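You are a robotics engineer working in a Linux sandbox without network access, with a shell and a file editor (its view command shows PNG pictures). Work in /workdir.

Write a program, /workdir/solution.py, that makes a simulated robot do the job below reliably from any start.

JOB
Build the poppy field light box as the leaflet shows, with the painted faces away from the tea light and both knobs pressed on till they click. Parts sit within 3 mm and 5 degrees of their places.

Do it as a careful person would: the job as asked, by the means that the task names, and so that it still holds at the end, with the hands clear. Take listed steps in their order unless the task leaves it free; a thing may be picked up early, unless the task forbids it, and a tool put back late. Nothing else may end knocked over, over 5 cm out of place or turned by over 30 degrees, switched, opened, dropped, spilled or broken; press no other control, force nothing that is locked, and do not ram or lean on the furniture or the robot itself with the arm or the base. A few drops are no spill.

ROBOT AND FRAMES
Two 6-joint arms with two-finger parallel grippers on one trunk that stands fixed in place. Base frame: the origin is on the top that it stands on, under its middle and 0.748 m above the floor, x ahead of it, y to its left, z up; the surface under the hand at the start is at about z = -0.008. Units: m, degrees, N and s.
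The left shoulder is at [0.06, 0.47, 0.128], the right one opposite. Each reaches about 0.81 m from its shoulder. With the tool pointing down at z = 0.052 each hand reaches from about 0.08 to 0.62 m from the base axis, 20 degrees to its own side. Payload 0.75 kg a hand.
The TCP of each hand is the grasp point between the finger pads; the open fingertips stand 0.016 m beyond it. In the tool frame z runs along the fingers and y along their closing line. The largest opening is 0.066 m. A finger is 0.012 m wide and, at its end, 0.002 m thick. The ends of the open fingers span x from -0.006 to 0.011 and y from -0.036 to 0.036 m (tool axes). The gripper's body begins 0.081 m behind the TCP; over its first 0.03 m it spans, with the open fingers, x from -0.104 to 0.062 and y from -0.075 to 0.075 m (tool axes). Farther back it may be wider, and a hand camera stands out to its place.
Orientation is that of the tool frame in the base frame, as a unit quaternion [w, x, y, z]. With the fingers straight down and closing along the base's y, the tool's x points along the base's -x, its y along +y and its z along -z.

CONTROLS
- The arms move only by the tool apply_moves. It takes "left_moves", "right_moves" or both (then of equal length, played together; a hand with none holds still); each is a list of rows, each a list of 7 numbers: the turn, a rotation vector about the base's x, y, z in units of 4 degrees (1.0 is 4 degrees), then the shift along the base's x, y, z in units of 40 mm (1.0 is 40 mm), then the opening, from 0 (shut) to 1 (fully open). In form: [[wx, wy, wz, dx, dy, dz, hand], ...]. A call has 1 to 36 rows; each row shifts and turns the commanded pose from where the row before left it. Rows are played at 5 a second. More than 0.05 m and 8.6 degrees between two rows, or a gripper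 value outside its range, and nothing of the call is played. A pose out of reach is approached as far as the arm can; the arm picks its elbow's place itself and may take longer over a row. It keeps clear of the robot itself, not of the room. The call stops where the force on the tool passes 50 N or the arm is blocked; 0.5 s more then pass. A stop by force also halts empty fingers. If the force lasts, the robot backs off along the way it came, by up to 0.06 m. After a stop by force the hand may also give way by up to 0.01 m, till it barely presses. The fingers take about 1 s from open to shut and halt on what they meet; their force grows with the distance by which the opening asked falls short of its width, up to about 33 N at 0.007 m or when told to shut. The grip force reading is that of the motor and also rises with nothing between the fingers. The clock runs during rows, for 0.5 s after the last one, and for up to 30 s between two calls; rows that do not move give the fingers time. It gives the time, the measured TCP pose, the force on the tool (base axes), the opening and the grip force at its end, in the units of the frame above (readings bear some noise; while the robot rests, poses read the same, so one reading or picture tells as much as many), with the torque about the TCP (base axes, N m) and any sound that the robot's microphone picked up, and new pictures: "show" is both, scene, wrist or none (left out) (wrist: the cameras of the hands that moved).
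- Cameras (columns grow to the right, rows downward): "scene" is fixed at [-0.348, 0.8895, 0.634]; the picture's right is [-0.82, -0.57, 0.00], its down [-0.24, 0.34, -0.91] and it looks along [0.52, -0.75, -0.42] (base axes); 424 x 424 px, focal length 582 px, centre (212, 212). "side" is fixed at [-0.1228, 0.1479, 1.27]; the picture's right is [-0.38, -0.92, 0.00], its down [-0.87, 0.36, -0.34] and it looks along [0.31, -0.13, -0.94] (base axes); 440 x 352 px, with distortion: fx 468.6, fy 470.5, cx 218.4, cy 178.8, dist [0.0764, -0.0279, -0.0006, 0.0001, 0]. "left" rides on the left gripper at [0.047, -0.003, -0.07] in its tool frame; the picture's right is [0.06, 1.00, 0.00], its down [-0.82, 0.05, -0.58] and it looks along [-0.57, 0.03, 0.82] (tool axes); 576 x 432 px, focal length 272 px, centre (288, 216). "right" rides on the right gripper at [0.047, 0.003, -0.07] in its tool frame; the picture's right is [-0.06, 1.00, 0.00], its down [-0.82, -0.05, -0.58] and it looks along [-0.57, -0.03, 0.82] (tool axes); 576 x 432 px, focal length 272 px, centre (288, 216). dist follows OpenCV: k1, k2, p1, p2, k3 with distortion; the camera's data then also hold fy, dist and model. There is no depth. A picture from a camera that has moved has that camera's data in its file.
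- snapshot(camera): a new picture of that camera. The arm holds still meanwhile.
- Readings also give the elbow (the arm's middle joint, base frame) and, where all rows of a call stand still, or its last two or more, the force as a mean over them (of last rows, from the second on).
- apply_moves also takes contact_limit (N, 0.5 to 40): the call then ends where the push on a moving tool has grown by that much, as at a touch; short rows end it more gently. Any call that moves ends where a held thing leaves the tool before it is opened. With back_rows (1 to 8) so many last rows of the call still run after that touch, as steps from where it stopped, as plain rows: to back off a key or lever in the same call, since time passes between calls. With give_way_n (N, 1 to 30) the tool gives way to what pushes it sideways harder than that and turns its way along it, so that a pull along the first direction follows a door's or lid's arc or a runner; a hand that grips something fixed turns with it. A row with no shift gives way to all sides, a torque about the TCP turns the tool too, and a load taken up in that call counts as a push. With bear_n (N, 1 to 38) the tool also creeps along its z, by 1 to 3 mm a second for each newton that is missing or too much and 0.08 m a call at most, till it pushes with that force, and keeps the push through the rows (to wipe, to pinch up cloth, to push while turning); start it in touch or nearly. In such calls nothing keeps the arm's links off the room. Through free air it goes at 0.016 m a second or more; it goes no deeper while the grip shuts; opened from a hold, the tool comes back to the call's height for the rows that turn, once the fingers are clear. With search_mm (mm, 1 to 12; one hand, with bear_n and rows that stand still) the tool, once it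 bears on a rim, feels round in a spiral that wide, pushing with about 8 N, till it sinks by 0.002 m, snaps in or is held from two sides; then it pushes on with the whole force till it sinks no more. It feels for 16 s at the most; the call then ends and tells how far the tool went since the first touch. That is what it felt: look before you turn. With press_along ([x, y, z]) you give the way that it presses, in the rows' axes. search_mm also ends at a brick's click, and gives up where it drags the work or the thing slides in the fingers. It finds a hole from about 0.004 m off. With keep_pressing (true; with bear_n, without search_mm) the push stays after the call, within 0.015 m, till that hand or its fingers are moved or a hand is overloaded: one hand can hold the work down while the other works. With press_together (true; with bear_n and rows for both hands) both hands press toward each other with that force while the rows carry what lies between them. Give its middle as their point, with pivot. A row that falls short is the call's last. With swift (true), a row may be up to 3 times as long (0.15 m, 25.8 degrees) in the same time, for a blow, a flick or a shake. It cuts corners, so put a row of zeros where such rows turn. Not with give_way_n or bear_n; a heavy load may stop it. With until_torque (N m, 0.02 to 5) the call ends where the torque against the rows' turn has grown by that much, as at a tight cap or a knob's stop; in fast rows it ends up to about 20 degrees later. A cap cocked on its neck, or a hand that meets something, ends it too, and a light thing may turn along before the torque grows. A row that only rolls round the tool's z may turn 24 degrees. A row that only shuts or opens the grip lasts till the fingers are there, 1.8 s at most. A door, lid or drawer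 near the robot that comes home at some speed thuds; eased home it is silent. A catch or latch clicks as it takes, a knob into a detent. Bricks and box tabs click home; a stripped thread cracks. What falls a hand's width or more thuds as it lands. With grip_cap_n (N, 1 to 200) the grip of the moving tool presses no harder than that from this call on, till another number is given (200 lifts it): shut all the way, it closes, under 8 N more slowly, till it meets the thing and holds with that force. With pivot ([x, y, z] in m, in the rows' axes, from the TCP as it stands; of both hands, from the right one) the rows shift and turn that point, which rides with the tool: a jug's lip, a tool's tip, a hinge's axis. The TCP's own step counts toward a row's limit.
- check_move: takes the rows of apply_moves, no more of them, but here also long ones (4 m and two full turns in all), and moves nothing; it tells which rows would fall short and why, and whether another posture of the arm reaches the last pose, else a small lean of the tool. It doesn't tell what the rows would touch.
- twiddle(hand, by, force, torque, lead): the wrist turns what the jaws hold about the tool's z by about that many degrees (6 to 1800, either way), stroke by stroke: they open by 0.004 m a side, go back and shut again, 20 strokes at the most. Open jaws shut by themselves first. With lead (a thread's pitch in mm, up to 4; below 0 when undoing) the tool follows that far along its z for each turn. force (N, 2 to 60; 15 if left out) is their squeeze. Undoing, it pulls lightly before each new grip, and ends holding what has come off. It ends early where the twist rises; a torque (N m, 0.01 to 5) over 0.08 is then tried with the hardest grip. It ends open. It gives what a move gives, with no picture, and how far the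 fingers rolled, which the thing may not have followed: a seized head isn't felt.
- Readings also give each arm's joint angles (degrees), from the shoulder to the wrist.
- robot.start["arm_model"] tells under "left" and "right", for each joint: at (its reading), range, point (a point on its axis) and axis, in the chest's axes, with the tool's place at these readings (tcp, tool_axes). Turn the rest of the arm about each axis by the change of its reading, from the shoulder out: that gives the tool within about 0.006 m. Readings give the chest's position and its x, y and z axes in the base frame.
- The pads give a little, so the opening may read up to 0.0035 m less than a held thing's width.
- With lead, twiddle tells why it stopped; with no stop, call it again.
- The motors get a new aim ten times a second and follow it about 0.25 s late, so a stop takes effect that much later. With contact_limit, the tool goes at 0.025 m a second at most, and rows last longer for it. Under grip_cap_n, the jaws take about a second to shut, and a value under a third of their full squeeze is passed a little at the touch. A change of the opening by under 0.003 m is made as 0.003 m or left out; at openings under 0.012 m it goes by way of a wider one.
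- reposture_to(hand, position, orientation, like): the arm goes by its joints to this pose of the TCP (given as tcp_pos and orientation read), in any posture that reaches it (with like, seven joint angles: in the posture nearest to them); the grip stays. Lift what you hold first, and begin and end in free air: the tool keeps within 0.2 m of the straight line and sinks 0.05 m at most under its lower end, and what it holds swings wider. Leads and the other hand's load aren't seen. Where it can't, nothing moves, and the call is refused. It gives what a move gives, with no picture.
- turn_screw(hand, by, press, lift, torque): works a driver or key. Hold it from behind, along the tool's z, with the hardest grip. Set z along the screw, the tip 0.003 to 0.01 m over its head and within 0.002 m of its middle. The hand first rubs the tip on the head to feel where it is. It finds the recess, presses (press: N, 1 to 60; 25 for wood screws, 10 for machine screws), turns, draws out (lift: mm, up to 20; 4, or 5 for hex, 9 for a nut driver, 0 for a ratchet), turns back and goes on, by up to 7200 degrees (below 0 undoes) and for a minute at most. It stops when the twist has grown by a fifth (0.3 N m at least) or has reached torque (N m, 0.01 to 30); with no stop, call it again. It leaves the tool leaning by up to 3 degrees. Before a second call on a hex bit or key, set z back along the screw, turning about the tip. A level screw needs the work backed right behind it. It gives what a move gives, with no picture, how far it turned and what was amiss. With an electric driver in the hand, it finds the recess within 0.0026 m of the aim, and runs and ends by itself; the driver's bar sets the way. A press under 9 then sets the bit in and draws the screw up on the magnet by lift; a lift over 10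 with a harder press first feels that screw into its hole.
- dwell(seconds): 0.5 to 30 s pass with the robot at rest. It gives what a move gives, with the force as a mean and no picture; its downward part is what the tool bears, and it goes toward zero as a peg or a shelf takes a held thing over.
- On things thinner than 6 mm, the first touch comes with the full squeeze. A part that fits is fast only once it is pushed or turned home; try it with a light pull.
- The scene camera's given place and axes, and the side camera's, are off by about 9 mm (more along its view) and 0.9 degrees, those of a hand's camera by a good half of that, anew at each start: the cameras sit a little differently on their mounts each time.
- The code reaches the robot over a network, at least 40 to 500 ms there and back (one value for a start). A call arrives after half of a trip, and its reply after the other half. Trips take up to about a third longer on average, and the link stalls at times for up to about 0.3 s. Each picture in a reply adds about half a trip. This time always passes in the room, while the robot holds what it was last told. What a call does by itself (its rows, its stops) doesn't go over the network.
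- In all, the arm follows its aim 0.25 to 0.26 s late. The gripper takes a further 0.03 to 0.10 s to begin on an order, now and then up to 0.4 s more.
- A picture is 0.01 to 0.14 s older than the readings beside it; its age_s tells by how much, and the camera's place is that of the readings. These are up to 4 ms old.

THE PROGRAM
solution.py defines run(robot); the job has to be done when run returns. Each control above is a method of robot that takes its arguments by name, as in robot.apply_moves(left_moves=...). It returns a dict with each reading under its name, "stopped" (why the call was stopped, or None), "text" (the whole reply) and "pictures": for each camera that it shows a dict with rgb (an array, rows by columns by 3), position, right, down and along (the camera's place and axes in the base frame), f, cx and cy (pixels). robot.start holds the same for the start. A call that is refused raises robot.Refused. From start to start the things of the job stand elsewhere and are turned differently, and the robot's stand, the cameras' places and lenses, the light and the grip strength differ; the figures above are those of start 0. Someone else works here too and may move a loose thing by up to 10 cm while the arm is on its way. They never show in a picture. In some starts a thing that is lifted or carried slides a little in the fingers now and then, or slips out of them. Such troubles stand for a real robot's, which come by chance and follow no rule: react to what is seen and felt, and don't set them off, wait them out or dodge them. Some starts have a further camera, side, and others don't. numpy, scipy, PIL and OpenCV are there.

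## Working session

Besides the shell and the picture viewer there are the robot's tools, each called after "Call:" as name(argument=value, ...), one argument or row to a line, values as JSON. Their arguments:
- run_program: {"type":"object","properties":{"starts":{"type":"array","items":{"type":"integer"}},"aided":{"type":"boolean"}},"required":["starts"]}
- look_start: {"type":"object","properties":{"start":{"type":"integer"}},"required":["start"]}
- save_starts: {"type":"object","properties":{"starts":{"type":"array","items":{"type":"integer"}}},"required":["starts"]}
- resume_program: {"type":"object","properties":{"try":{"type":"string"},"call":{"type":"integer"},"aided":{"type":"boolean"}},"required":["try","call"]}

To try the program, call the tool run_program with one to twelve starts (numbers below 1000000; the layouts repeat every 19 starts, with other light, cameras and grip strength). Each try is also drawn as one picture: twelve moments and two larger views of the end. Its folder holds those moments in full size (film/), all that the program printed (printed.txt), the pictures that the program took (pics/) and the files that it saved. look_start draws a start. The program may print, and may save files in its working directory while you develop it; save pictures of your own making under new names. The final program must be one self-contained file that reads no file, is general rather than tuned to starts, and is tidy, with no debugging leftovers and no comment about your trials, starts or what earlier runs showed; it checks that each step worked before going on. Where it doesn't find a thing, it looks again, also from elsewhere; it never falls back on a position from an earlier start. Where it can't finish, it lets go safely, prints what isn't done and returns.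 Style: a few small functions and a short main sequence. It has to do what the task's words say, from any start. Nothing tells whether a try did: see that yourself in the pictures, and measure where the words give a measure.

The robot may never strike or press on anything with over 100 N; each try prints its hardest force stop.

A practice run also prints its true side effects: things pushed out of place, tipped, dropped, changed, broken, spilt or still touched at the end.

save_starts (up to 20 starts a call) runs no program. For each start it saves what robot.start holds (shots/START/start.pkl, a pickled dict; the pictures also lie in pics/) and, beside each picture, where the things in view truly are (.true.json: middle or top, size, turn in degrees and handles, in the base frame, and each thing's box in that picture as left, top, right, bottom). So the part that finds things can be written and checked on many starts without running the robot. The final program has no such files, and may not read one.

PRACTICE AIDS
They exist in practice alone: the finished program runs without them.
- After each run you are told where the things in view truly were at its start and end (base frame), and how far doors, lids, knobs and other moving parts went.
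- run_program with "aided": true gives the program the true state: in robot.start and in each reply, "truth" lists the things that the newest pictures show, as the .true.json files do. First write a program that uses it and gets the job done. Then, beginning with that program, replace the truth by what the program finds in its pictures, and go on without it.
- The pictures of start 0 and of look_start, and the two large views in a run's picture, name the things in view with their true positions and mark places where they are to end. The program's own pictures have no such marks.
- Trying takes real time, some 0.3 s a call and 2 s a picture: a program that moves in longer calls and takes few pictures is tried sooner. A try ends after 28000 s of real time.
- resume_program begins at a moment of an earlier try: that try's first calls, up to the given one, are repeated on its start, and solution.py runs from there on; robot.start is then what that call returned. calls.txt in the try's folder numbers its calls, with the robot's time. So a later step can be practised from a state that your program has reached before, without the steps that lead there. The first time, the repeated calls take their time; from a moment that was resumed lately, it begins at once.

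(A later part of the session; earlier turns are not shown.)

```bash
cd /workdir; ls; ls src dev; wc -l src/*.py
```

```text
dev
pics
runs
shots
solution.py
src
start0
dev:
Vbase.pkl
Vknob.pkl
Vtray.pkl
__pycache__
an1.py
an2.py
an3.py
an4.py
an5.py
an6.py
ba.py
ba_base.py
ba_base2.py
ba_knob.py
ba_parts.py
ba_rack.py
build.sh
crop.py
dbg.py
kin.py
lib0.py
m.png
m1.png
m2.png
m2.py
mont.py
o1.txt
o2.txt
prog.py
sim.py
survey.py
survey.txt
t1.py
t2.py
wrap.py

src:
a_geom.py
b_scene.py
c_arm.py
d_vision.py
e_motion.py
f_survey.py
g_job.py
z_main.py
  213 src/a_geom.py
   79 src/b_scene.py
  172 src/c_arm.py
  218 src/d_vision.py
  143 src/e_motion.py
  148 src/f_survey.py
  261 src/g_job.py
   17 src/z_main.py
 1251 total
```

```bash
cd /workdir; cat src/a_geom.py src/b_scene.py
```

```text
"""Builds the poppy field light box with two arms and their hand cameras.

Every part is found by fitting its edges in the hand cameras' pictures. One Kalman filter holds the poses of all
things and the arms' calibration. While one hand fits a part, the other hand's camera watches it.
Lengths are in mm, angles in degrees, poses are 4 x 4 matrices and twists are (rotation in radians, shift).
"""
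import itertools

import cv2
import numpy as np
from numpy.linalg import inv, norm
from scipy.optimize import linear_sum_assignment
from scipy.spatial import ConvexHull
from scipy.spatial.distance import cdist
from scipy.spatial.transform import Rotation

RNG = np.random.default_rng(0)
X, Y, Z = 0, 1, 2


class Trouble(Exception):
    """A step did not work."""


# ---------------------------------------------------------------- poses

def shift(x=0.0, y=0.0, z=0.0):
    pose = np.eye(4)
    pose[:3, 3] = x, y, z
    return pose


def turn(axis, degrees):
    angle = np.radians(degrees)
    pose = np.tile(np.eye(4), np.shape(angle) + (1, 1))
    i, j = (axis + 1) % 3, (axis + 2) % 3
    pose[..., i, i] = pose[..., j, j] = np.cos(angle)
    pose[..., j, i], pose[..., i, j] = np.sin(angle), -np.sin(angle)
    return pose


def carry(pose, points):
    return points @ pose[..., :3, :3].swapaxes(-1, -2) + pose[..., None, :3, 3]


def pose_of(twist):
    pose = np.tile(np.eye(4), twist.shape[:-1] + (1, 1))
    pose[..., :3, :3], pose[..., :3, 3] = Rotation.from_rotvec(twist[..., :3]).as_matrix(), twist[..., 3:]
    return pose


def twist_of(pose):
    return np.concatenate([Rotation.from_matrix(pose[..., :3, :3]).as_rotvec(), pose[..., :3, 3]], -1)


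def adjoint(pose):
    rotation = pose[:3, :3]
    return np.block([[rotation, np.zeros((3, 3))], [np.cross(pose[:3, 3], rotation.T).T, rotation]])


def spread(degrees, mm, about=np.eye(4)):
    """Covariance of a pose that is uncertain by these turns and shifts in the frame `about`."""
    root = adjoint(about) * np.r_[np.radians(degrees) * np.ones(3), np.array(mm) * np.ones(3)]
    return root @ root.T


def unit(vectors):
    return vectors / (norm(vectors, axis=-1, keepdims=True) + 1e-9)


def heading(pose):
    return np.degrees(np.arctan2(pose[1, 0], pose[0, 0]))


DOWN = turn(Y, 180)


# ---------------------------------------------------------------- shapes

def solid(corners):
    """The ten planes (some repeated) that bound a convex solid."""
    return np.resize(np.unique(ConvexHull(corners).equations.round(5), axis=0), (10, 4))


def block(xs, ys, zs):
    return solid(list(itertools.product(xs, ys, zs)))


def circle(x, y, z, radius, count):
    angle = (np.arange(count) + 0.5) * 2 * np.pi / count
    return np.stack([x + radius * np.cos(angle), y + radius * np.sin(angle), z + 0 * angle], 1)


def post(x, y, zs, radius):
    return solid(np.vstack([circle(x, y, z, radius, 8) for z in zs]))


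def line(start, end, step=6):
    """Rows of (point, direction) along an edge."""
    run = np.subtract(end, start)
    count = max(2, round(norm(run) / step))
    return np.c_[start + np.outer((np.arange(count) + 0.5) / count, run), np.tile(unit(run), (count, 1))]


def loop(corners, step=6):
    return np.vstack([line(a, b, step) for a, b in zip(corners, np.roll(corners, 1, 0))])


def frame(xs, ys, z, step=6):
    return loop([(xs[0], ys[0], z), (xs[1], ys[0], z), (xs[1], ys[1], z), (xs[0], ys[1], z)], step)


def box(xs, ys, zs, step=6):
    uprights = [line((x, y, zs[0]), (x, y, zs[1]), step) for x in xs for y in ys]
    return np.vstack([frame(xs, ys, z, step) for z in zs] + uprights)


def ring(x, y, z, radius):
    points = circle(x, y, z, radius, int(np.clip(2 * radius, 10, 30)))
    return np.c_[points, unit(np.cross((0, 0, 1), points - (x, y, z)))]


def lathe(x, y, profile):
    return np.vstack([circle(x, y, z, radius, 36) for radius, z in profile])


def grid(xs, ys, zs, step=18):
    axes = [np.linspace(a, b, int(np.ceil((b - a) / step)) + 1) for a, b in (xs, ys, zs)]
    return np.array(list(itertools.product(*axes)))


class Shape:
    """Sharp edges, round pieces (seen by their outline), solids that hide and block, points on the skin."""

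    def __init__(self, edges, solids, rounds=(), skin=None, colour='wood', core=None):
        self.edges, self.solids, self.rounds = np.vstack(edges), np.array(solids), rounds
        self.skin, self.colour = skin, colour
        self.middle = (self.edges[:, :3].min(0) + self.edges[:, :3].max(0)) / 2
        self.core = core if core is not None else self.middle + 0.6 * (self.edges[::8, :3] - self.middle)

    def outline(self, eye):
        """Edge samples as seen from the eye, hidden ones included."""
        rows = [self.edges]
        for points in self.rounds:
            ray = unit(points.mean(0) - eye)
            across = unit(np.cross(ray, (0.01, 0.02, 1)))
            flat = (points - eye) @ np.stack([across, np.cross(ray, across)], 1) / ((points - eye) @ ray)[:, None]
            rim = points[cv2.convexHull(np.float32(flat * 1000), returnPoints=False)[:, 0]]
            rim = np.vstack([rim, rim[:1]])
            runs = np.diff(rim, axis=0)
            seen = norm(np.cross(runs, ray), axis=1)
            marks = np.r_[0, np.cumsum(seen)]
            at = np.arange(0.5, marks[-1], np.clip(marks[-1] / 36, 2, 6))
            piece = np.searchsorted(marks, at) - 1
            share = (at - marks[piece]) / seen[piece]
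            rows.append(np.c_[rim[piece] + share[:, None] * runs[piece], unit(runs[piece])])
        return np.vstack(rows)


ROD_X, ROD_Y, ROD_TOP, DECK, WALL_TOP, ROOF_TOP, FLOOR = 80, -25, 126, 20, 108.5, 115.5, 6


def base_shape():
    profile = [(-79, 0), (79, 0), (79, 15), (29, 15), (29, DECK), (-79, DECK)]
    edges = [loop([(x, y, z) for y, z in profile]) for x in (-92, 92)]
    edges += [line((-92, y, z), (92, y, z)) for y, z in profile if (y, z) != (29, 15)]
    edges += [frame((-70.8, 70.8), (y - 3.4, y + 3.4), DECK, 12) for y in ROD_Y + 20 * np.arange(-2, 3)]
    edges.append(ring(0, 54, 15, 19.7))
    solids, rounds = [block((-92, 92), (-79, 29), (0, DECK)), block((-92, 92), (0, 79), (0, 15))], []
    for x, (dy, top) in itertools.product((-ROD_X, ROD_X), ((0, ROD_TOP), (-34, DECK + 10), (34, DECK + 10))):
        rounds.append(lathe(x, ROD_Y + dy, [(2.95, DECK), (2.95, top - 1), (1.9, top)]))
        solids.append(post(x, ROD_Y + dy, (DECK, top - 0.5), 3))
    return Shape(edges, solids, rounds)


def board_shape(x, y, edges=(), solids=(), colour='wood'):
    edges = [box((-x, x), (-y, y), (0, 9.5), 9), frame((4 - x, x - 4), (4 - y, y - 4), 9.5, 9), *edges]
    rims = [block((s * x, s * (x - 4)), (-y, y), (0, 9.5)) for s in (1, -1)]
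    rims += [block((-x, x), (s * y, s * (y - 4)), (0, 9.5)) for s in (1, -1)]
    return Shape(edges, [block((-x, x), (-y, y), (0, FLOOR)), *rims, *solids], colour=colour)


def slab_shape(x, y, height, holes=(), colour='wood', edges=(), solids=()):
    size = (-x, x), (-y, y), (0, height)
    edges = [box(*size), *[ring(*hole, height, 3.7) for hole in holes], *edges]
    return Shape(edges, [block(*size), *solids], skin=grid(*size), colour=colour)


def leaflet_shape():
    lean = turn(X, -28)
    edges = [loop(carry(lean, np.array([(-210, 0, 0), (210, 0, 0), (210, 0, 297), (-210, 0, 297)])), 10)]
    sheet = carry(lean, grid((-210, 210), (0, 0), (0, 297), 500))
    return Shape(edges, [solid(np.vstack([sheet, [(-210, 190, 0), (210, 190, 0)]]))], colour='white')


BASE, LEAFLET = base_shape(), leaflet_shape()
TRAY = board_shape(115, 130, colour=None)
SLOTS = 36 * np.arange(-2, 3)
RACK = board_shape(90, 100, [frame((-78, 78), (-88, 88), 17.7, 9)], [block((-78, 78), (-88, 88), (0, 17.7))], None)
FULL_RACK = Shape([RACK.edges, *[box((-70, 70), (y - 2, y + 2), (FLOOR, FLOOR + 100)) for y in SLOTS]],
                  [*RACK.solids, *[block((-70, 70), (y - 2, y + 2), (FLOOR, FLOOR + 100)) for y in SLOTS]], colour=None)
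PANEL = slab_shape(70, 2, 100, colour=None)
WALL = slab_shape(52, 7, WALL_TOP - DECK, [(-34, 0), (0, 0), (34, 0)])
ROOF = slab_shape(92, 54, 7, [(-ROD_X, 0), (ROD_X, 0)], edges=[frame((-33, 33), (-8, 8), 7)],
                  solids=[block((-33, 33), (-8, 8), (7, 24))])
ROOF.rounds = [np.vstack([grid((-33, 33), (-8, 8), (7, 23), 99), grid((-31, 31), (-6, 6), (25, 25), 99)])]
LIGHT = Shape([ring(0, 0, 18.5, 18.6)], [post(0, 0, (0, 18), 19.5), post(0, 0, (18, 33), 4)],
              [lathe(0, 0, [(18.9, 0.3), (18.9, 18)]), lathe(0, 0, [(3, 19), (4.6, 24), (4, 28), (0.4, 37)])],
              lathe(0, 0, [(19, 0), (19, 18)])[::4], 'white', circle(0, 0, 18.5, 13, 12))
KNOB = Shape([np.empty((0, 6)), ring(0, 0, 12.5, 9)], [post(0, 0, (0, 13), 8), post(0, 0, (12.7, 23), 9.6)],
             [lathe(0, 0, [(7.9, 0), (7.9, 14)]), lathe(0, 0, [(9, 12.5), (10, 16.5), (9, 22), (5, 24.4), (1, 25)])],
             lathe(0, 0, [(8, 0), (10, 17), (5, 25)])[::6], 'brown',
             np.vstack([circle(0, 0, z, 3.5, 4) for z in (4, 9, 15, 20)]))


# ---------------------------------------------------------------- what is known of the room

class Body:
    """A frame that hangs on a parent frame. Its error is six numbers of the scene's filter."""

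    def __init__(self, scene, name, shape=None, parent=None, local=np.eye(4), covariance=None):
        self.scene, self.name, self.shape, self.known = scene, name, shape, shape is None
        self.slot = slice(6 * len(scene.bodies), 6 * len(scene.bodies) + 6)
        scene.bodies.append(self)
        scene.covariance = np.pad(scene.covariance, (0, 6))
        self.hang(parent, local, np.zeros((6, 6)) if covariance is None else covariance)

    def hang(self, parent, local, covariance):
        self.parent, self.local = parent, local
        self.scene.covariance[self.slot] = self.scene.covariance[:, self.slot] = 0
        self.scene.covariance[self.slot, self.slot] = covariance

    def loosen(self, covariance):
        self.scene.covariance[self.slot, self.slot] += covariance

    def correct(self, error):
        self.local = self.local @ pose_of(error)

    def pose(self):
        return self.parent.pose() @ self.local if self.parent else self.local

    def pose_in(self, other):
        return inv(other.pose()) @ self.pose()

    def jacobian(self):
        """From the filter's errors to this frame's twist in the room."""
        rows = self.parent.jacobian() if self.parent else np.zeros((6, len(self.scene.covariance)))
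        rows[:, self.slot] += adjoint(self.pose())
        return rows

    def rides_on(self, other):
        return self is other or bool(self.parent and self.parent.rides_on(other))


class Scene:
    def __init__(self):
        self.bodies, self.arms, self.covariance, self.unseen = [], [], np.zeros((0, 0)), []
        self.table = Body(self, 'table', None, None, shift(z=-6), spread(0, (0, 0, 5)))

    def things(self):
        return [body for body in self.bodies if body.shape and body.known]

    def solids(self, without=()):
        planes = [body.shape.solids @ inv(body.pose()) for body in self.things() if body not in without]
        return np.concatenate([np.empty((0, 10, 4)), *planes])

    def correct(self, error):
        for body in self.bodies:
            body.correct(error[body.slot])

    def save(self):
        return [(body.parent, body.local, body.known) for body in self.bodies], self.covariance.copy()

    def restore(self, saved):
        for body, state in zip(self.bodies, saved[0]):
            body.parent, body.local, body.known = state
        self.covariance = saved[1].copy()


def hidden(points, eye, solids, skin=0.4):
    """Whether the ray from the eye to each point passes through a solid."""
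    start = solids @ np.r_[eye, 1] + skin
    rate = solids[..., :3] @ (points - eye).T + 1e-9
    cut = -start[..., None] / rate
    enter, leave = np.where(rate < 0, cut, 0).max(1), np.where(rate > 0, cut, 1).min(1)
    return (np.maximum(enter, 0) < np.minimum(leave, 1)).any(0)


def distance(points, solids):
    """From each point to the nearest solid (a lower bound near its corners)."""
    gaps = points.reshape(-1, 3) @ solids[..., :3].reshape(-1, 3).T + solids[..., 3].ravel()
    return gaps.reshape(*points.shape[:-1], -1, 10).max(-1).min(-1)
```

```bash
cd /workdir; cat src/c_arm.py src/d_vision.py
```

```text
# ---------------------------------------------------------------- arms

JOINT_AXES = Z, Y, Y, Z, Y, Z
LINKS = [np.eye(4), shift(60, 0, 300), shift(z=300), np.eye(4), shift(z=199.7), np.eye(4)]
LOWEST = np.array([-60, -20, 27, -110, 15, -168])
HIGHEST = np.array([130, 66, 150, 110, 120, 168])
TIP = 16
WOBBLE = spread(0.08, 0.3)
HAND_BALLS = np.array([(0, y, -96, 22) for y in range(-60, 61, 30)]
                      + [(47, 0, -75, 16), (28, 0, -82, 12), (-45, 0, -130, 25), (-75, 0, -125, 35)]
                      + [(0, 0, z, 36) for z in (-130, -165, -205)])
HAND_SOLIDS = np.array([block((-22, 22), (-76, 76), (-112, -80)), block((-105, 30), (-28, 28), (-230, -100))])


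def finger_size(z):
    """Half the width and the thickness of a finger at a place along the tool."""
    return 6 + 0.37 * (TIP - z), 2 + 0.32 * (TIP - z)


def hand_balls(opening):
    balls = [(x * (half - thick / 2), y * (opening + thick) / 2, z, thick / 2)
             for z in (TIP - 1, 9, 1, -10, -25, -48) for half, thick in [finger_size(z)]
             for x in (-1, 0, 1) for y in (-1, 1)]
    return np.vstack([balls, HAND_BALLS + (0, 0, 0, 5)])


def finger_solid(side):
    return solid([(x * (half + 1.5), side * y, z) for z in (TIP + 1, -62) for half, thick in [finger_size(z)]
                  for x in (-1, 1) for y in (0, thick + 1.5)])


FINGERS = {side: finger_solid(side) for side in (1, -1)}


class Arm(Body):
    """An arm's flange. Its six errors in the filter are the offsets of the joint readings, held in `local`."""

    def __init__(self, scene, robot, side):
        super().__init__(scene, side, None, None, np.zeros(6), np.diag(np.square([2, 2, 2, 2, 2, 2])))
        self.robot, self.side, self.sign = robot, side, 1 if side == 'left' else -1
        self.senses = np.array([-self.sign, 1, 1, -self.sign, 1, -self.sign])
        self.root = shift(60, 470 * self.sign, 128)
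        self.tool = Body(scene, side + ' tool', None, self, np.eye(4), WOBBLE)
        self.read(robot.start)
        picture = robot.start['pictures'][side]
        mount = np.eye(4)
        mount[:3, :3] = Rotation.from_matrix(np.array([picture[k] for k in ('right', 'down', 'along')]).T).as_matrix()
        mount[:3, 3] = np.array(picture['position']) * 1000
        self.camera = Body(scene, side + ' camera', None, self.tool, inv(self.links(self.q)[-1]) @ mount,
                           spread(0.5, 3.5))
        self.aim, self.grip, self.looked_from, self.load, self.claims = self.q, self.opening, self.q, None, []
        self.sag, self.play = np.zeros(6), np.array([0.2, 0.85, 0.45, 0.25, 0.3, 0.28])
        scene.arms.append(self)

    def links(self, angles):
        """The pose of each joint, the last being the tool's."""
        pose, poses = self.root, []
        for j, axis in enumerate(JOINT_AXES):
            poses.append(pose @ turn(axis, self.senses[j] * angles[..., j]))
            pose = poses[-1] @ LINKS[j]
        return poses

    def screws(self, angles):
        """The twist in the room for one degree of each joint."""
        poses = self.links(angles)
        axes = np.array([pose[:3, axis] * sense for pose, axis, sense in zip(poses, JOINT_AXES, self.senses)])
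        return np.radians(np.c_[axes, np.cross([pose[:3, 3] for pose in poses], axes)].T)

    def correct(self, error):
        self.local = self.local + error

    def pose(self):
        return self.links(self.q + self.local)[-1]

    def jacobian(self):
        rows = np.zeros((6, len(self.scene.covariance)))
        rows[:, self.slot] = self.screws(self.q + self.local)
        return rows

    def tool_at(self, q):
        return self.links(q + self.local)[-1] @ self.tool.local

    def solve(self, tool):
        """The joint readings that bring the tool to these poses; NaN where it is out of reach."""
        flange = inv(self.root) @ tool @ inv(self.tool.local)
        x, y, z = np.moveaxis((flange @ inv(LINKS[4]))[..., :3, 3], -1, 0)
        upper, fore, crank = np.hypot(60, 300), 300, np.arctan2(60, 300)
        far = np.sqrt(x * x + y * y + z * z)
        with np.errstate(invalid='ignore'):
            elbow = np.arccos((far ** 2 - upper ** 2 - fore ** 2) / (2 * upper * fore)) + crank
            raised = np.arccos((far ** 2 + upper ** 2 - fore ** 2) / (2 * upper * far)) + crank
        angles = list(np.degrees([np.arctan2(y, x), np.arctan2(np.hypot(x, y), z) - raised, elbow]))
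        wrist = turn(Y, -angles[1] - angles[2]) @ turn(Z, -angles[0]) @ flange
        angles += list(np.degrees([np.arctan2(wrist[..., 1, 2], wrist[..., 0, 2]),
                                   np.arccos(np.clip(wrist[..., 2, 2], -1, 1)),
                                   np.arctan2(wrist[..., 2, 1], -wrist[..., 2, 0])]))
        return np.stack(angles, -1) * self.senses - self.local

    def read(self, reply):
        """Merges the readings of the joints and of the tool's pose."""
        joints = np.delete(reply[self.side + '_joint angles'], 2)
        pose = shift(*np.multiply(reply[self.side + '_tcp_pos'], 1000))
        pose[:3, :3] = Rotation.from_quat(np.roll(reply[self.side + '_orientation'], -1)).as_matrix()
        tool, noise = self.links(joints)[-1], np.repeat([np.radians(0.035), 0.13], 3)
        rows = np.vstack([adjoint(inv(tool)) @ self.screws(joints) / noise[:, None], np.eye(6) / 0.03])
        self.q = joints + np.linalg.lstsq(rows, np.r_[twist_of(inv(tool) @ pose) / noise, np.zeros(6)], rcond=None)[0]
        self.opening = reply[self.side + '_gripper_width'] * 1000

    def solids(self):
        fingers = [FINGERS[side] @ shift(y=-side * self.opening / 2) for side in (1, -1)]
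        return np.concatenate([fingers, HAND_SOLIDS]) @ inv(self.tool.pose())

    def other(self):
        return self.scene.arms[self is self.scene.arms[0]]

    def balls(self, q, opening, laden=True):
        """Centres and radii of balls that fill the hand, its load and the arm."""
        poses = self.links(q + self.local)
        balls = hand_balls(opening)
        if self.load and laden:
            balls = np.vstack([balls, np.pad(carry(self.load.local, self.load.shape.skin), ((0, 0), (0, 1)))])
        fore = carry(poses[2], np.outer([0, 50, 100, 150, 200, 250], (0, 0, 1)))
        upper = carry(poses[1], np.outer([120, 180, 240, 300], (0, 0, 1)))
        centres = np.concatenate([carry(poses[-1] @ self.tool.local, balls[:, :3]), fore, upper], -2)
        return centres, np.r_[balls[:, 3], [36] * 10]

    def send(self, aims, grip, **options):
        """Commands a row of joint aims. Returns the last reply."""
        poses = self.links(np.array([self.aim, *aims]))[-1]
        turns = Rotation.from_matrix(poses[1:, :3, :3] @ poses[:-1, :3, :3].swapaxes(1, 2)).as_rotvec(degrees=True)
        rows = []
        for row in np.c_[turns / 4, np.diff(poses[:, :3, 3], axis=0) / 40]:
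            parts = int(max(norm(row[:3]) / 2, norm(row[3:]) / 1.2)) + 1
            rows += [[*(row / parts).tolist(), float(grip / 66)]] * parts
        self.aim, self.grip = aims[-1], grip
        for first in range(0, len(rows), 36):
            reply = self.robot.apply_moves(**{self.side + '_moves': rows[first:first + 36]}, **options)
            self.read(reply)
            if reply['stopped'] or 'commanded pose is now the measured' in reply['text']:
                self.aim = self.q
                raise Trouble(f'the {self.side} arm stopped: {reply["stopped"]}')
        return reply

    def follow(self, path, grip=None, free=True):
        """Moves the joint readings along a path. Each joint's aim leads by the play that friction leaves it."""
        start, last, aim, aims = self.q, self.q, self.aim, []
        way, turned_at = np.zeros(6), self.q
        for q in path:
            moves = abs(q - last) > 0.03
            turned_at = np.where(moves & (np.sign(q - last) != way), last, turned_at)
            way, last = np.where(moves, np.sign(q - last), way), np.where(moves, q, last)
            aim = np.where(moves, q + self.sag + way * self.play, aim)
            aims.append(aim)
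        reply = self.send(aims + [aim] * (1 + (len(path) > 6)), self.grip if grip is None else grip)
        if free:
            short, near = last - self.q, abs(last - start).max() < 4
            self.sag = self.sag + abs(way) * short * (0.45 if near else 0.9)
            self.play = np.clip(self.play + way * short * 0.35 * near, 0.05, 1.6)
        return reply

    def anchor(self, q):
        """Goes to a posture by an absolute command, so that the commanded pose is known from here on."""
        pose = self.links(q)[-1]
        self.read(self.robot.reposture_to(
            hand=self.side, position=(pose[:3, 3] / 1000).tolist(), like=np.insert(q, 2, 0).tolist(),
            orientation=np.roll(Rotation.from_matrix(pose[:3, :3]).as_quat(), 1).tolist()))
        self.aim = q

    def squeeze(self, grip, **options):
        return self.send([self.aim] * 3, grip, **options)


# ---------------------------------------------------------------- vision

class View:
    """A picture of a hand camera, with maps of its edges and colours."""

    def __init__(self, arm, picture):
        self.arm, self.camera, self.focal, self.q = arm, arm.camera, picture['f'], arm.q
        self.centre = np.array([picture['cx'], picture['cy']]) - 0.5
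        self.rgb = np.float32(picture['rgb'])
        self.size = np.array(self.rgb.shape[1::-1])
        self.cache = {}

    def pixels(self, points):
        return points[..., :2] / np.maximum(points[..., 2:], 1) * self.focal + self.centre

    def edge_maps(self, blur):
        """For eight directions, how strongly an edge across that direction stands out."""
        if blur not in self.cache:
            soft = cv2.GaussianBlur(np.sqrt(self.rgb + 8) * 20, (0, 0), 0.8)
            gx, gy = cv2.Sobel(soft, -1, 1, 0) / 8, cv2.Sobel(soft, -1, 0, 1) / 8
            xx, xy, yy = (gx * gx).sum(2), (gx * gy).sum(2), (gy * gy).sum(2)
            maps = []
            for angle in np.arange(8) * np.pi / 8:
                c, s = np.float32([np.cos(angle), np.sin(angle)])
                power = xx * c * c + 2 * xy * c * s + yy * s * s
                edge = power / (power + 30) * (power / (xx + yy + 0.01)) ** 5
                maps.append(cv2.GaussianBlur(cv2.dilate(edge, np.ones((int(blur) * 2 - 1,) * 2)), (0, 0), blur * 0.7))
            self.cache[blur] = np.array(maps) - 0.7 * cv2.blur(np.mean(maps, 0), (25, 25))
        return self.cache[blur]

    def colour_map(self, colour):
        if colour not in self.cache:
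            r, g, b = cv2.split(cv2.GaussianBlur(self.rgb, (0, 0), 1) + 5)
            warm, red = (r - b) / (r + b), (r - g) / (r + g)
            test = {'wood': np.minimum((warm - 0.1) / 0.08, (r - 55) / 25),
                    'brown': np.minimum(np.minimum((red - 0.02) / 0.04, (warm + 0.02) / 0.05), (135 - g) / 35),
                    'white': np.minimum((0.14 - abs(warm)) / 0.06, (g - 110) / 50)}[colour]
            self.cache[colour] = np.clip(test, 0, 1)
        return self.cache[colour]

    def lookup(self, maps, pixels, *layer):
        x, y = np.moveaxis(np.clip(pixels + 0.5, 0, self.size - 1).astype(int), -1, 0)
        return maps[(*layer, y, x)] * ((pixels > 0) & (pixels < self.size - 1)).all(-1)

    def inside(self, points):
        pixels = self.pixels(points)
        return (points[:, 2] > 25) & (pixels > 5).all(1) & (pixels < self.size - 6).all(1)

    def sees(self, points, without=()):
        camera = self.camera.pose()
        seen = self.inside(carry(inv(camera), points))
        seen[seen] = ~hidden(points[seen], camera[:3, 3], screens(self.arm.scene, without))
        return seen

    def edges_of(self, body):
        rows = body.shape.outline(self.camera.pose_in(body)[:3, 3])
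        return rows[self.sees(carry(body.pose(), rows[:, :3]))]

    def core_of(self, body):
        return body.shape.core[self.sees(carry(body.pose(), body.shape.core), [body])]

    def slopes(self, seen, rows):
        """Pixels and normals of edge samples, and their shift along the normal for each twist of the body."""
        points = carry(seen, rows[:, :3])
        pixels = self.pixels(points)
        normals = unit(self.pixels(points + 0.1 * rows[:, 3:] @ seen[:3, :3].T) - pixels)[:, ::-1] * (-1, 1)
        pull = np.c_[normals, -(normals * points[:, :2]).sum(1) / points[:, 2]] * self.focal / points[:, 2:]
        pull = pull @ seen[:3, :3]
        return pixels, normals, np.c_[np.cross(rows[:, :3], pull), pull]

    def twists(self, body):
        """From the filter's errors to the body's twist against this camera, in the body's frame."""
        return adjoint(inv(body.pose())) @ (body.jacobian() - self.camera.jacobian())

    def nearest_edges(self, pixels, normals, reach):
        """How far along each normal the picture has an edge, and how strong it is."""
        steps = np.arange(-reach - 1, reach + 1.01, 0.25)
        along = normals[:, ::-1] * (-1, 1)
        places = pixels[:, None, None] + steps[:, None, None] * normals[:, None, None]
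        places = np.float32(places + np.array([-1.5, -0.5, 0.5, 1.5])[:, None] * along[:, None, None])
        strips = cv2.remap(self.rgb, places.reshape(len(pixels), -1, 2), None, cv2.INTER_CUBIC,
                           borderMode=cv2.BORDER_REPLICATE).reshape(len(pixels), len(steps), 4, 3)
        profile, slant = strips.mean(2), (strips[:, :, 2:] - strips[:, :, :2]).mean(2) / 2
        rise = norm(profile[:, 5:] - profile[:, :-5], axis=2) / 1.25
        steps, level = (steps[5:] + steps[:-5]) / 2, np.sqrt(profile[:, 2:-3].mean(2).clip(0) / 100 + 0.15)
        before, peak, after = rise[:, :-2], rise[:, 1:-1], rise[:, 2:]
        sharp = (peak > after) & (peak >= before) & (peak > 2 * norm(slant[:, 3:-4], axis=2))
        strength = sharp * peak / level[:, 1:-1]
        best = (np.minimum(strength, 25) * np.exp(-(steps[1:-1] / reach) ** 2 * 1.5)).argmax(1)
        a, b, c, strength = (v[np.arange(len(best)), best] for v in (before, peak, after, strength))
        return steps[best + 1] + 0.125 * np.clip((a - c) / (a - 2 * b + c - 1e-6), -1, 1), strength


def screens(scene, without=()):
    return np.concatenate([scene.solids(without), *(arm.solids() for arm in scene.arms)])


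def snap(arm):
    """Takes a picture. What the filter has learnt of the arms' local error fades as they move."""
    scene = arm.scene
    for each in scene.arms:
        keep, slot = np.exp(-norm(each.q - each.looked_from) / 60), each.tool.slot
        scene.covariance[slot] *= keep
        scene.covariance[:, slot] *= keep
        each.tool.loosen((1 - keep ** 2) * WOBBLE)
        each.tool.local, each.looked_from = pose_of(keep * twist_of(each.tool.local)), each.q
    return View(arm, arm.robot.snapshot(camera=arm.side)['pictures'][arm.side])


def information(view, bodies):
    """How much a picture from the camera's present place would tell about the bodies."""
    rows = [view.slopes(body.pose_in(view.camera), view.edges_of(body))[2] @ view.twists(body) for body in bodies]
    rows = np.vstack([slopes / max(1, len(slopes) / 100) ** 0.25 for slopes in rows])
    return np.linalg.slogdet(np.eye(rows.shape[1]) + rows.T @ rows @ view.arm.scene.covariance)[1]


def rough_fits(body, views, count=1, tries=6000):
    """Samples the filter's uncertainty and climbs on the edge maps. Returns (score, correction), best first."""
    covariance, parts = body.scene.covariance, []
    for view in views:
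        rows = view.edges_of(body)
        if len(rows) > 5:
            rows, seen = rows[::len(rows) // 130 + 1], body.pose_in(view.camera)
            parts.append((view, seen, rows[:, :3], *view.slopes(seen, rows)[1:], view.twists(body), view.core_of(body)))
    if not parts:
        return []
    values, vectors = np.linalg.eigh(covariance)
    root = vectors * np.sqrt(values.clip(0))
    moves = np.vstack([slopes @ twists @ root for *_, slopes, twists, _ in parts])
    pixels, axes = np.linalg.svd(moves / np.sqrt(len(moves)), full_matrices=False)[1:]
    axes, pixels = root @ axes[pixels > 0.15].T, pixels[pixels > 0.15]
    loose = body.parent is body.scene.table and body.shape.skin is not None
    taken = body.scene.solids([body, body.scene.tray]) if loose else []

    def score(samples, blur):
        total = -0.006 * (samples ** 2).sum(1)
        for view, seen, points, normals, _, twists, core in parts:
            poses = seen @ pose_of(samples @ (twists @ axes).T)
            layer = np.round(np.arctan2(normals[:, 1], normals[:, 0]) * 8 / np.pi).astype(int) % 8
            value = view.lookup(view.edge_maps(blur), view.pixels(carry(poses, points)), layer).mean(1)
            if body.shape.colour and len(core):
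                value += 0.3 * (view.lookup(view.colour_map(body.shape.colour), view.pixels(carry(poses, core))).mean(1) - 1)
            if len(taken):
                value -= distance(carry(view.camera.pose() @ poses, body.shape.middle[None]), taken)[:, 0] < 3
            total += value * len(points) / len(moves)
        return total

    samples = 1.2 * RNG.standard_normal((int(np.clip(10 * np.prod(np.maximum(1, pixels / 1.2)), 60, tries)), len(pixels)))
    samples[0] = 0
    values = np.concatenate([score(chunk, 3) for chunk in np.array_split(samples, len(samples) // 2000 + 1)])
    for keep, step, blur in (60, 4, 3), (40, 2.5, 3), (30, 2, 2), (20, 1.5, 2), (12, 1, 1), (8, 0.7, 1), (6, 0.4, 1):
        samples = samples[np.argsort(-values)[:keep]]
        jitter = RNG.standard_normal((len(samples), 14, len(pixels))) * np.minimum(0.6, 0.7 * step / pixels)
        jitter[:, 0] = 0
        trials = samples[:, None] + jitter
        values = score(np.concatenate(trials), blur).reshape(len(samples), -1)
        samples, values = trials[np.arange(len(samples)), values.argmax(1)], values.max(1)
    best = []
    for i in np.argsort(-values):
        if all(norm((samples[i] - samples[j]) * pixels) > 1.5 for j in best):
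            best.append(i)
    return [(values[i], axes @ samples[i]) for i in best[:count]]


def fine_fit(body, views, error):
    """An iterated filter update from a rough correction. Returns how well the body then matches, 0 to 1."""
    scene = body.scene
    scene.correct(error)
    prior, one = scene.covariance, np.eye(len(error))
    for reach in (3, 2, 2, 1.5):
        slopes, gaps, weights = [], [], []
        for view in views:
            rows = view.edges_of(body)
            if len(rows):
                pixels, normals, slope = view.slopes(body.pose_in(view.camera), rows)
                gap, strength = view.nearest_edges(pixels, normals, reach)
                slopes.append(slope @ view.twists(body))
                gaps.append(gap)
                weights.append(np.clip((strength - 3) / 12, 0, 1) / (0.3 + (0.35 * norm(slope[:, 3:], axis=1)) ** 2))
        if sum(map(len, gaps)) < 8:
            return 0
        slopes, gaps, weights, before = np.vstack(slopes), np.concatenate(gaps), np.concatenate(weights), error
        for _ in range(4):
            misses = gaps - slopes @ (error - before)
            weighted = slopes.T * weights / (1 + (misses / (0.3 * reach)) ** 2) / max(1, len(gaps) / 100) ** 0.5
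            gain = prior @ inv(one + weighted @ slopes @ prior)
            error = gain @ weighted @ (gaps + slopes @ before)
        scene.correct(error - before)
    scene.covariance = (gain + gain.T) / 2
    match = np.mean((weights > 0) / (1 + (misses / 0.9) ** 4))
    if body.shape.colour:
        hits = [view.lookup(view.colour_map(body.shape.colour), view.pixels(carry(body.pose_in(view.camera), view.core_of(body))))
                for view in views]
        match *= min(1, (np.sum(np.concatenate(hits)) + 1) / (0.6 * sum(map(len, hits)) + 1))
    return match


def locate(body, views, guesses=None, need=0.5, tries=6000):
    """Fits a body where it is expected, or else around each guess (parent, pose, covariance). True if it is there."""
    scene = body.scene
    saved, fits = scene.save(), []
    for guess in guesses or [None]:
        body.known = True
        if guess:
            body.hang(*guess)
        fits += [(value, error, scene.save()) for value, error in rough_fits(body, views, 2, tries)]
    best, body.match = saved, 0
    fits.sort(key=lambda fit: -fit[0])
    for value, error, state in fits[:4]:
        if value > fits[0][0] - 0.08:
            scene.restore(state)
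            match = fine_fit(body, views, error)
            if match > body.match:
                best, body.match = scene.save(), match
    scene.restore(best if body.match > need else saved)
    return body.match > need
```

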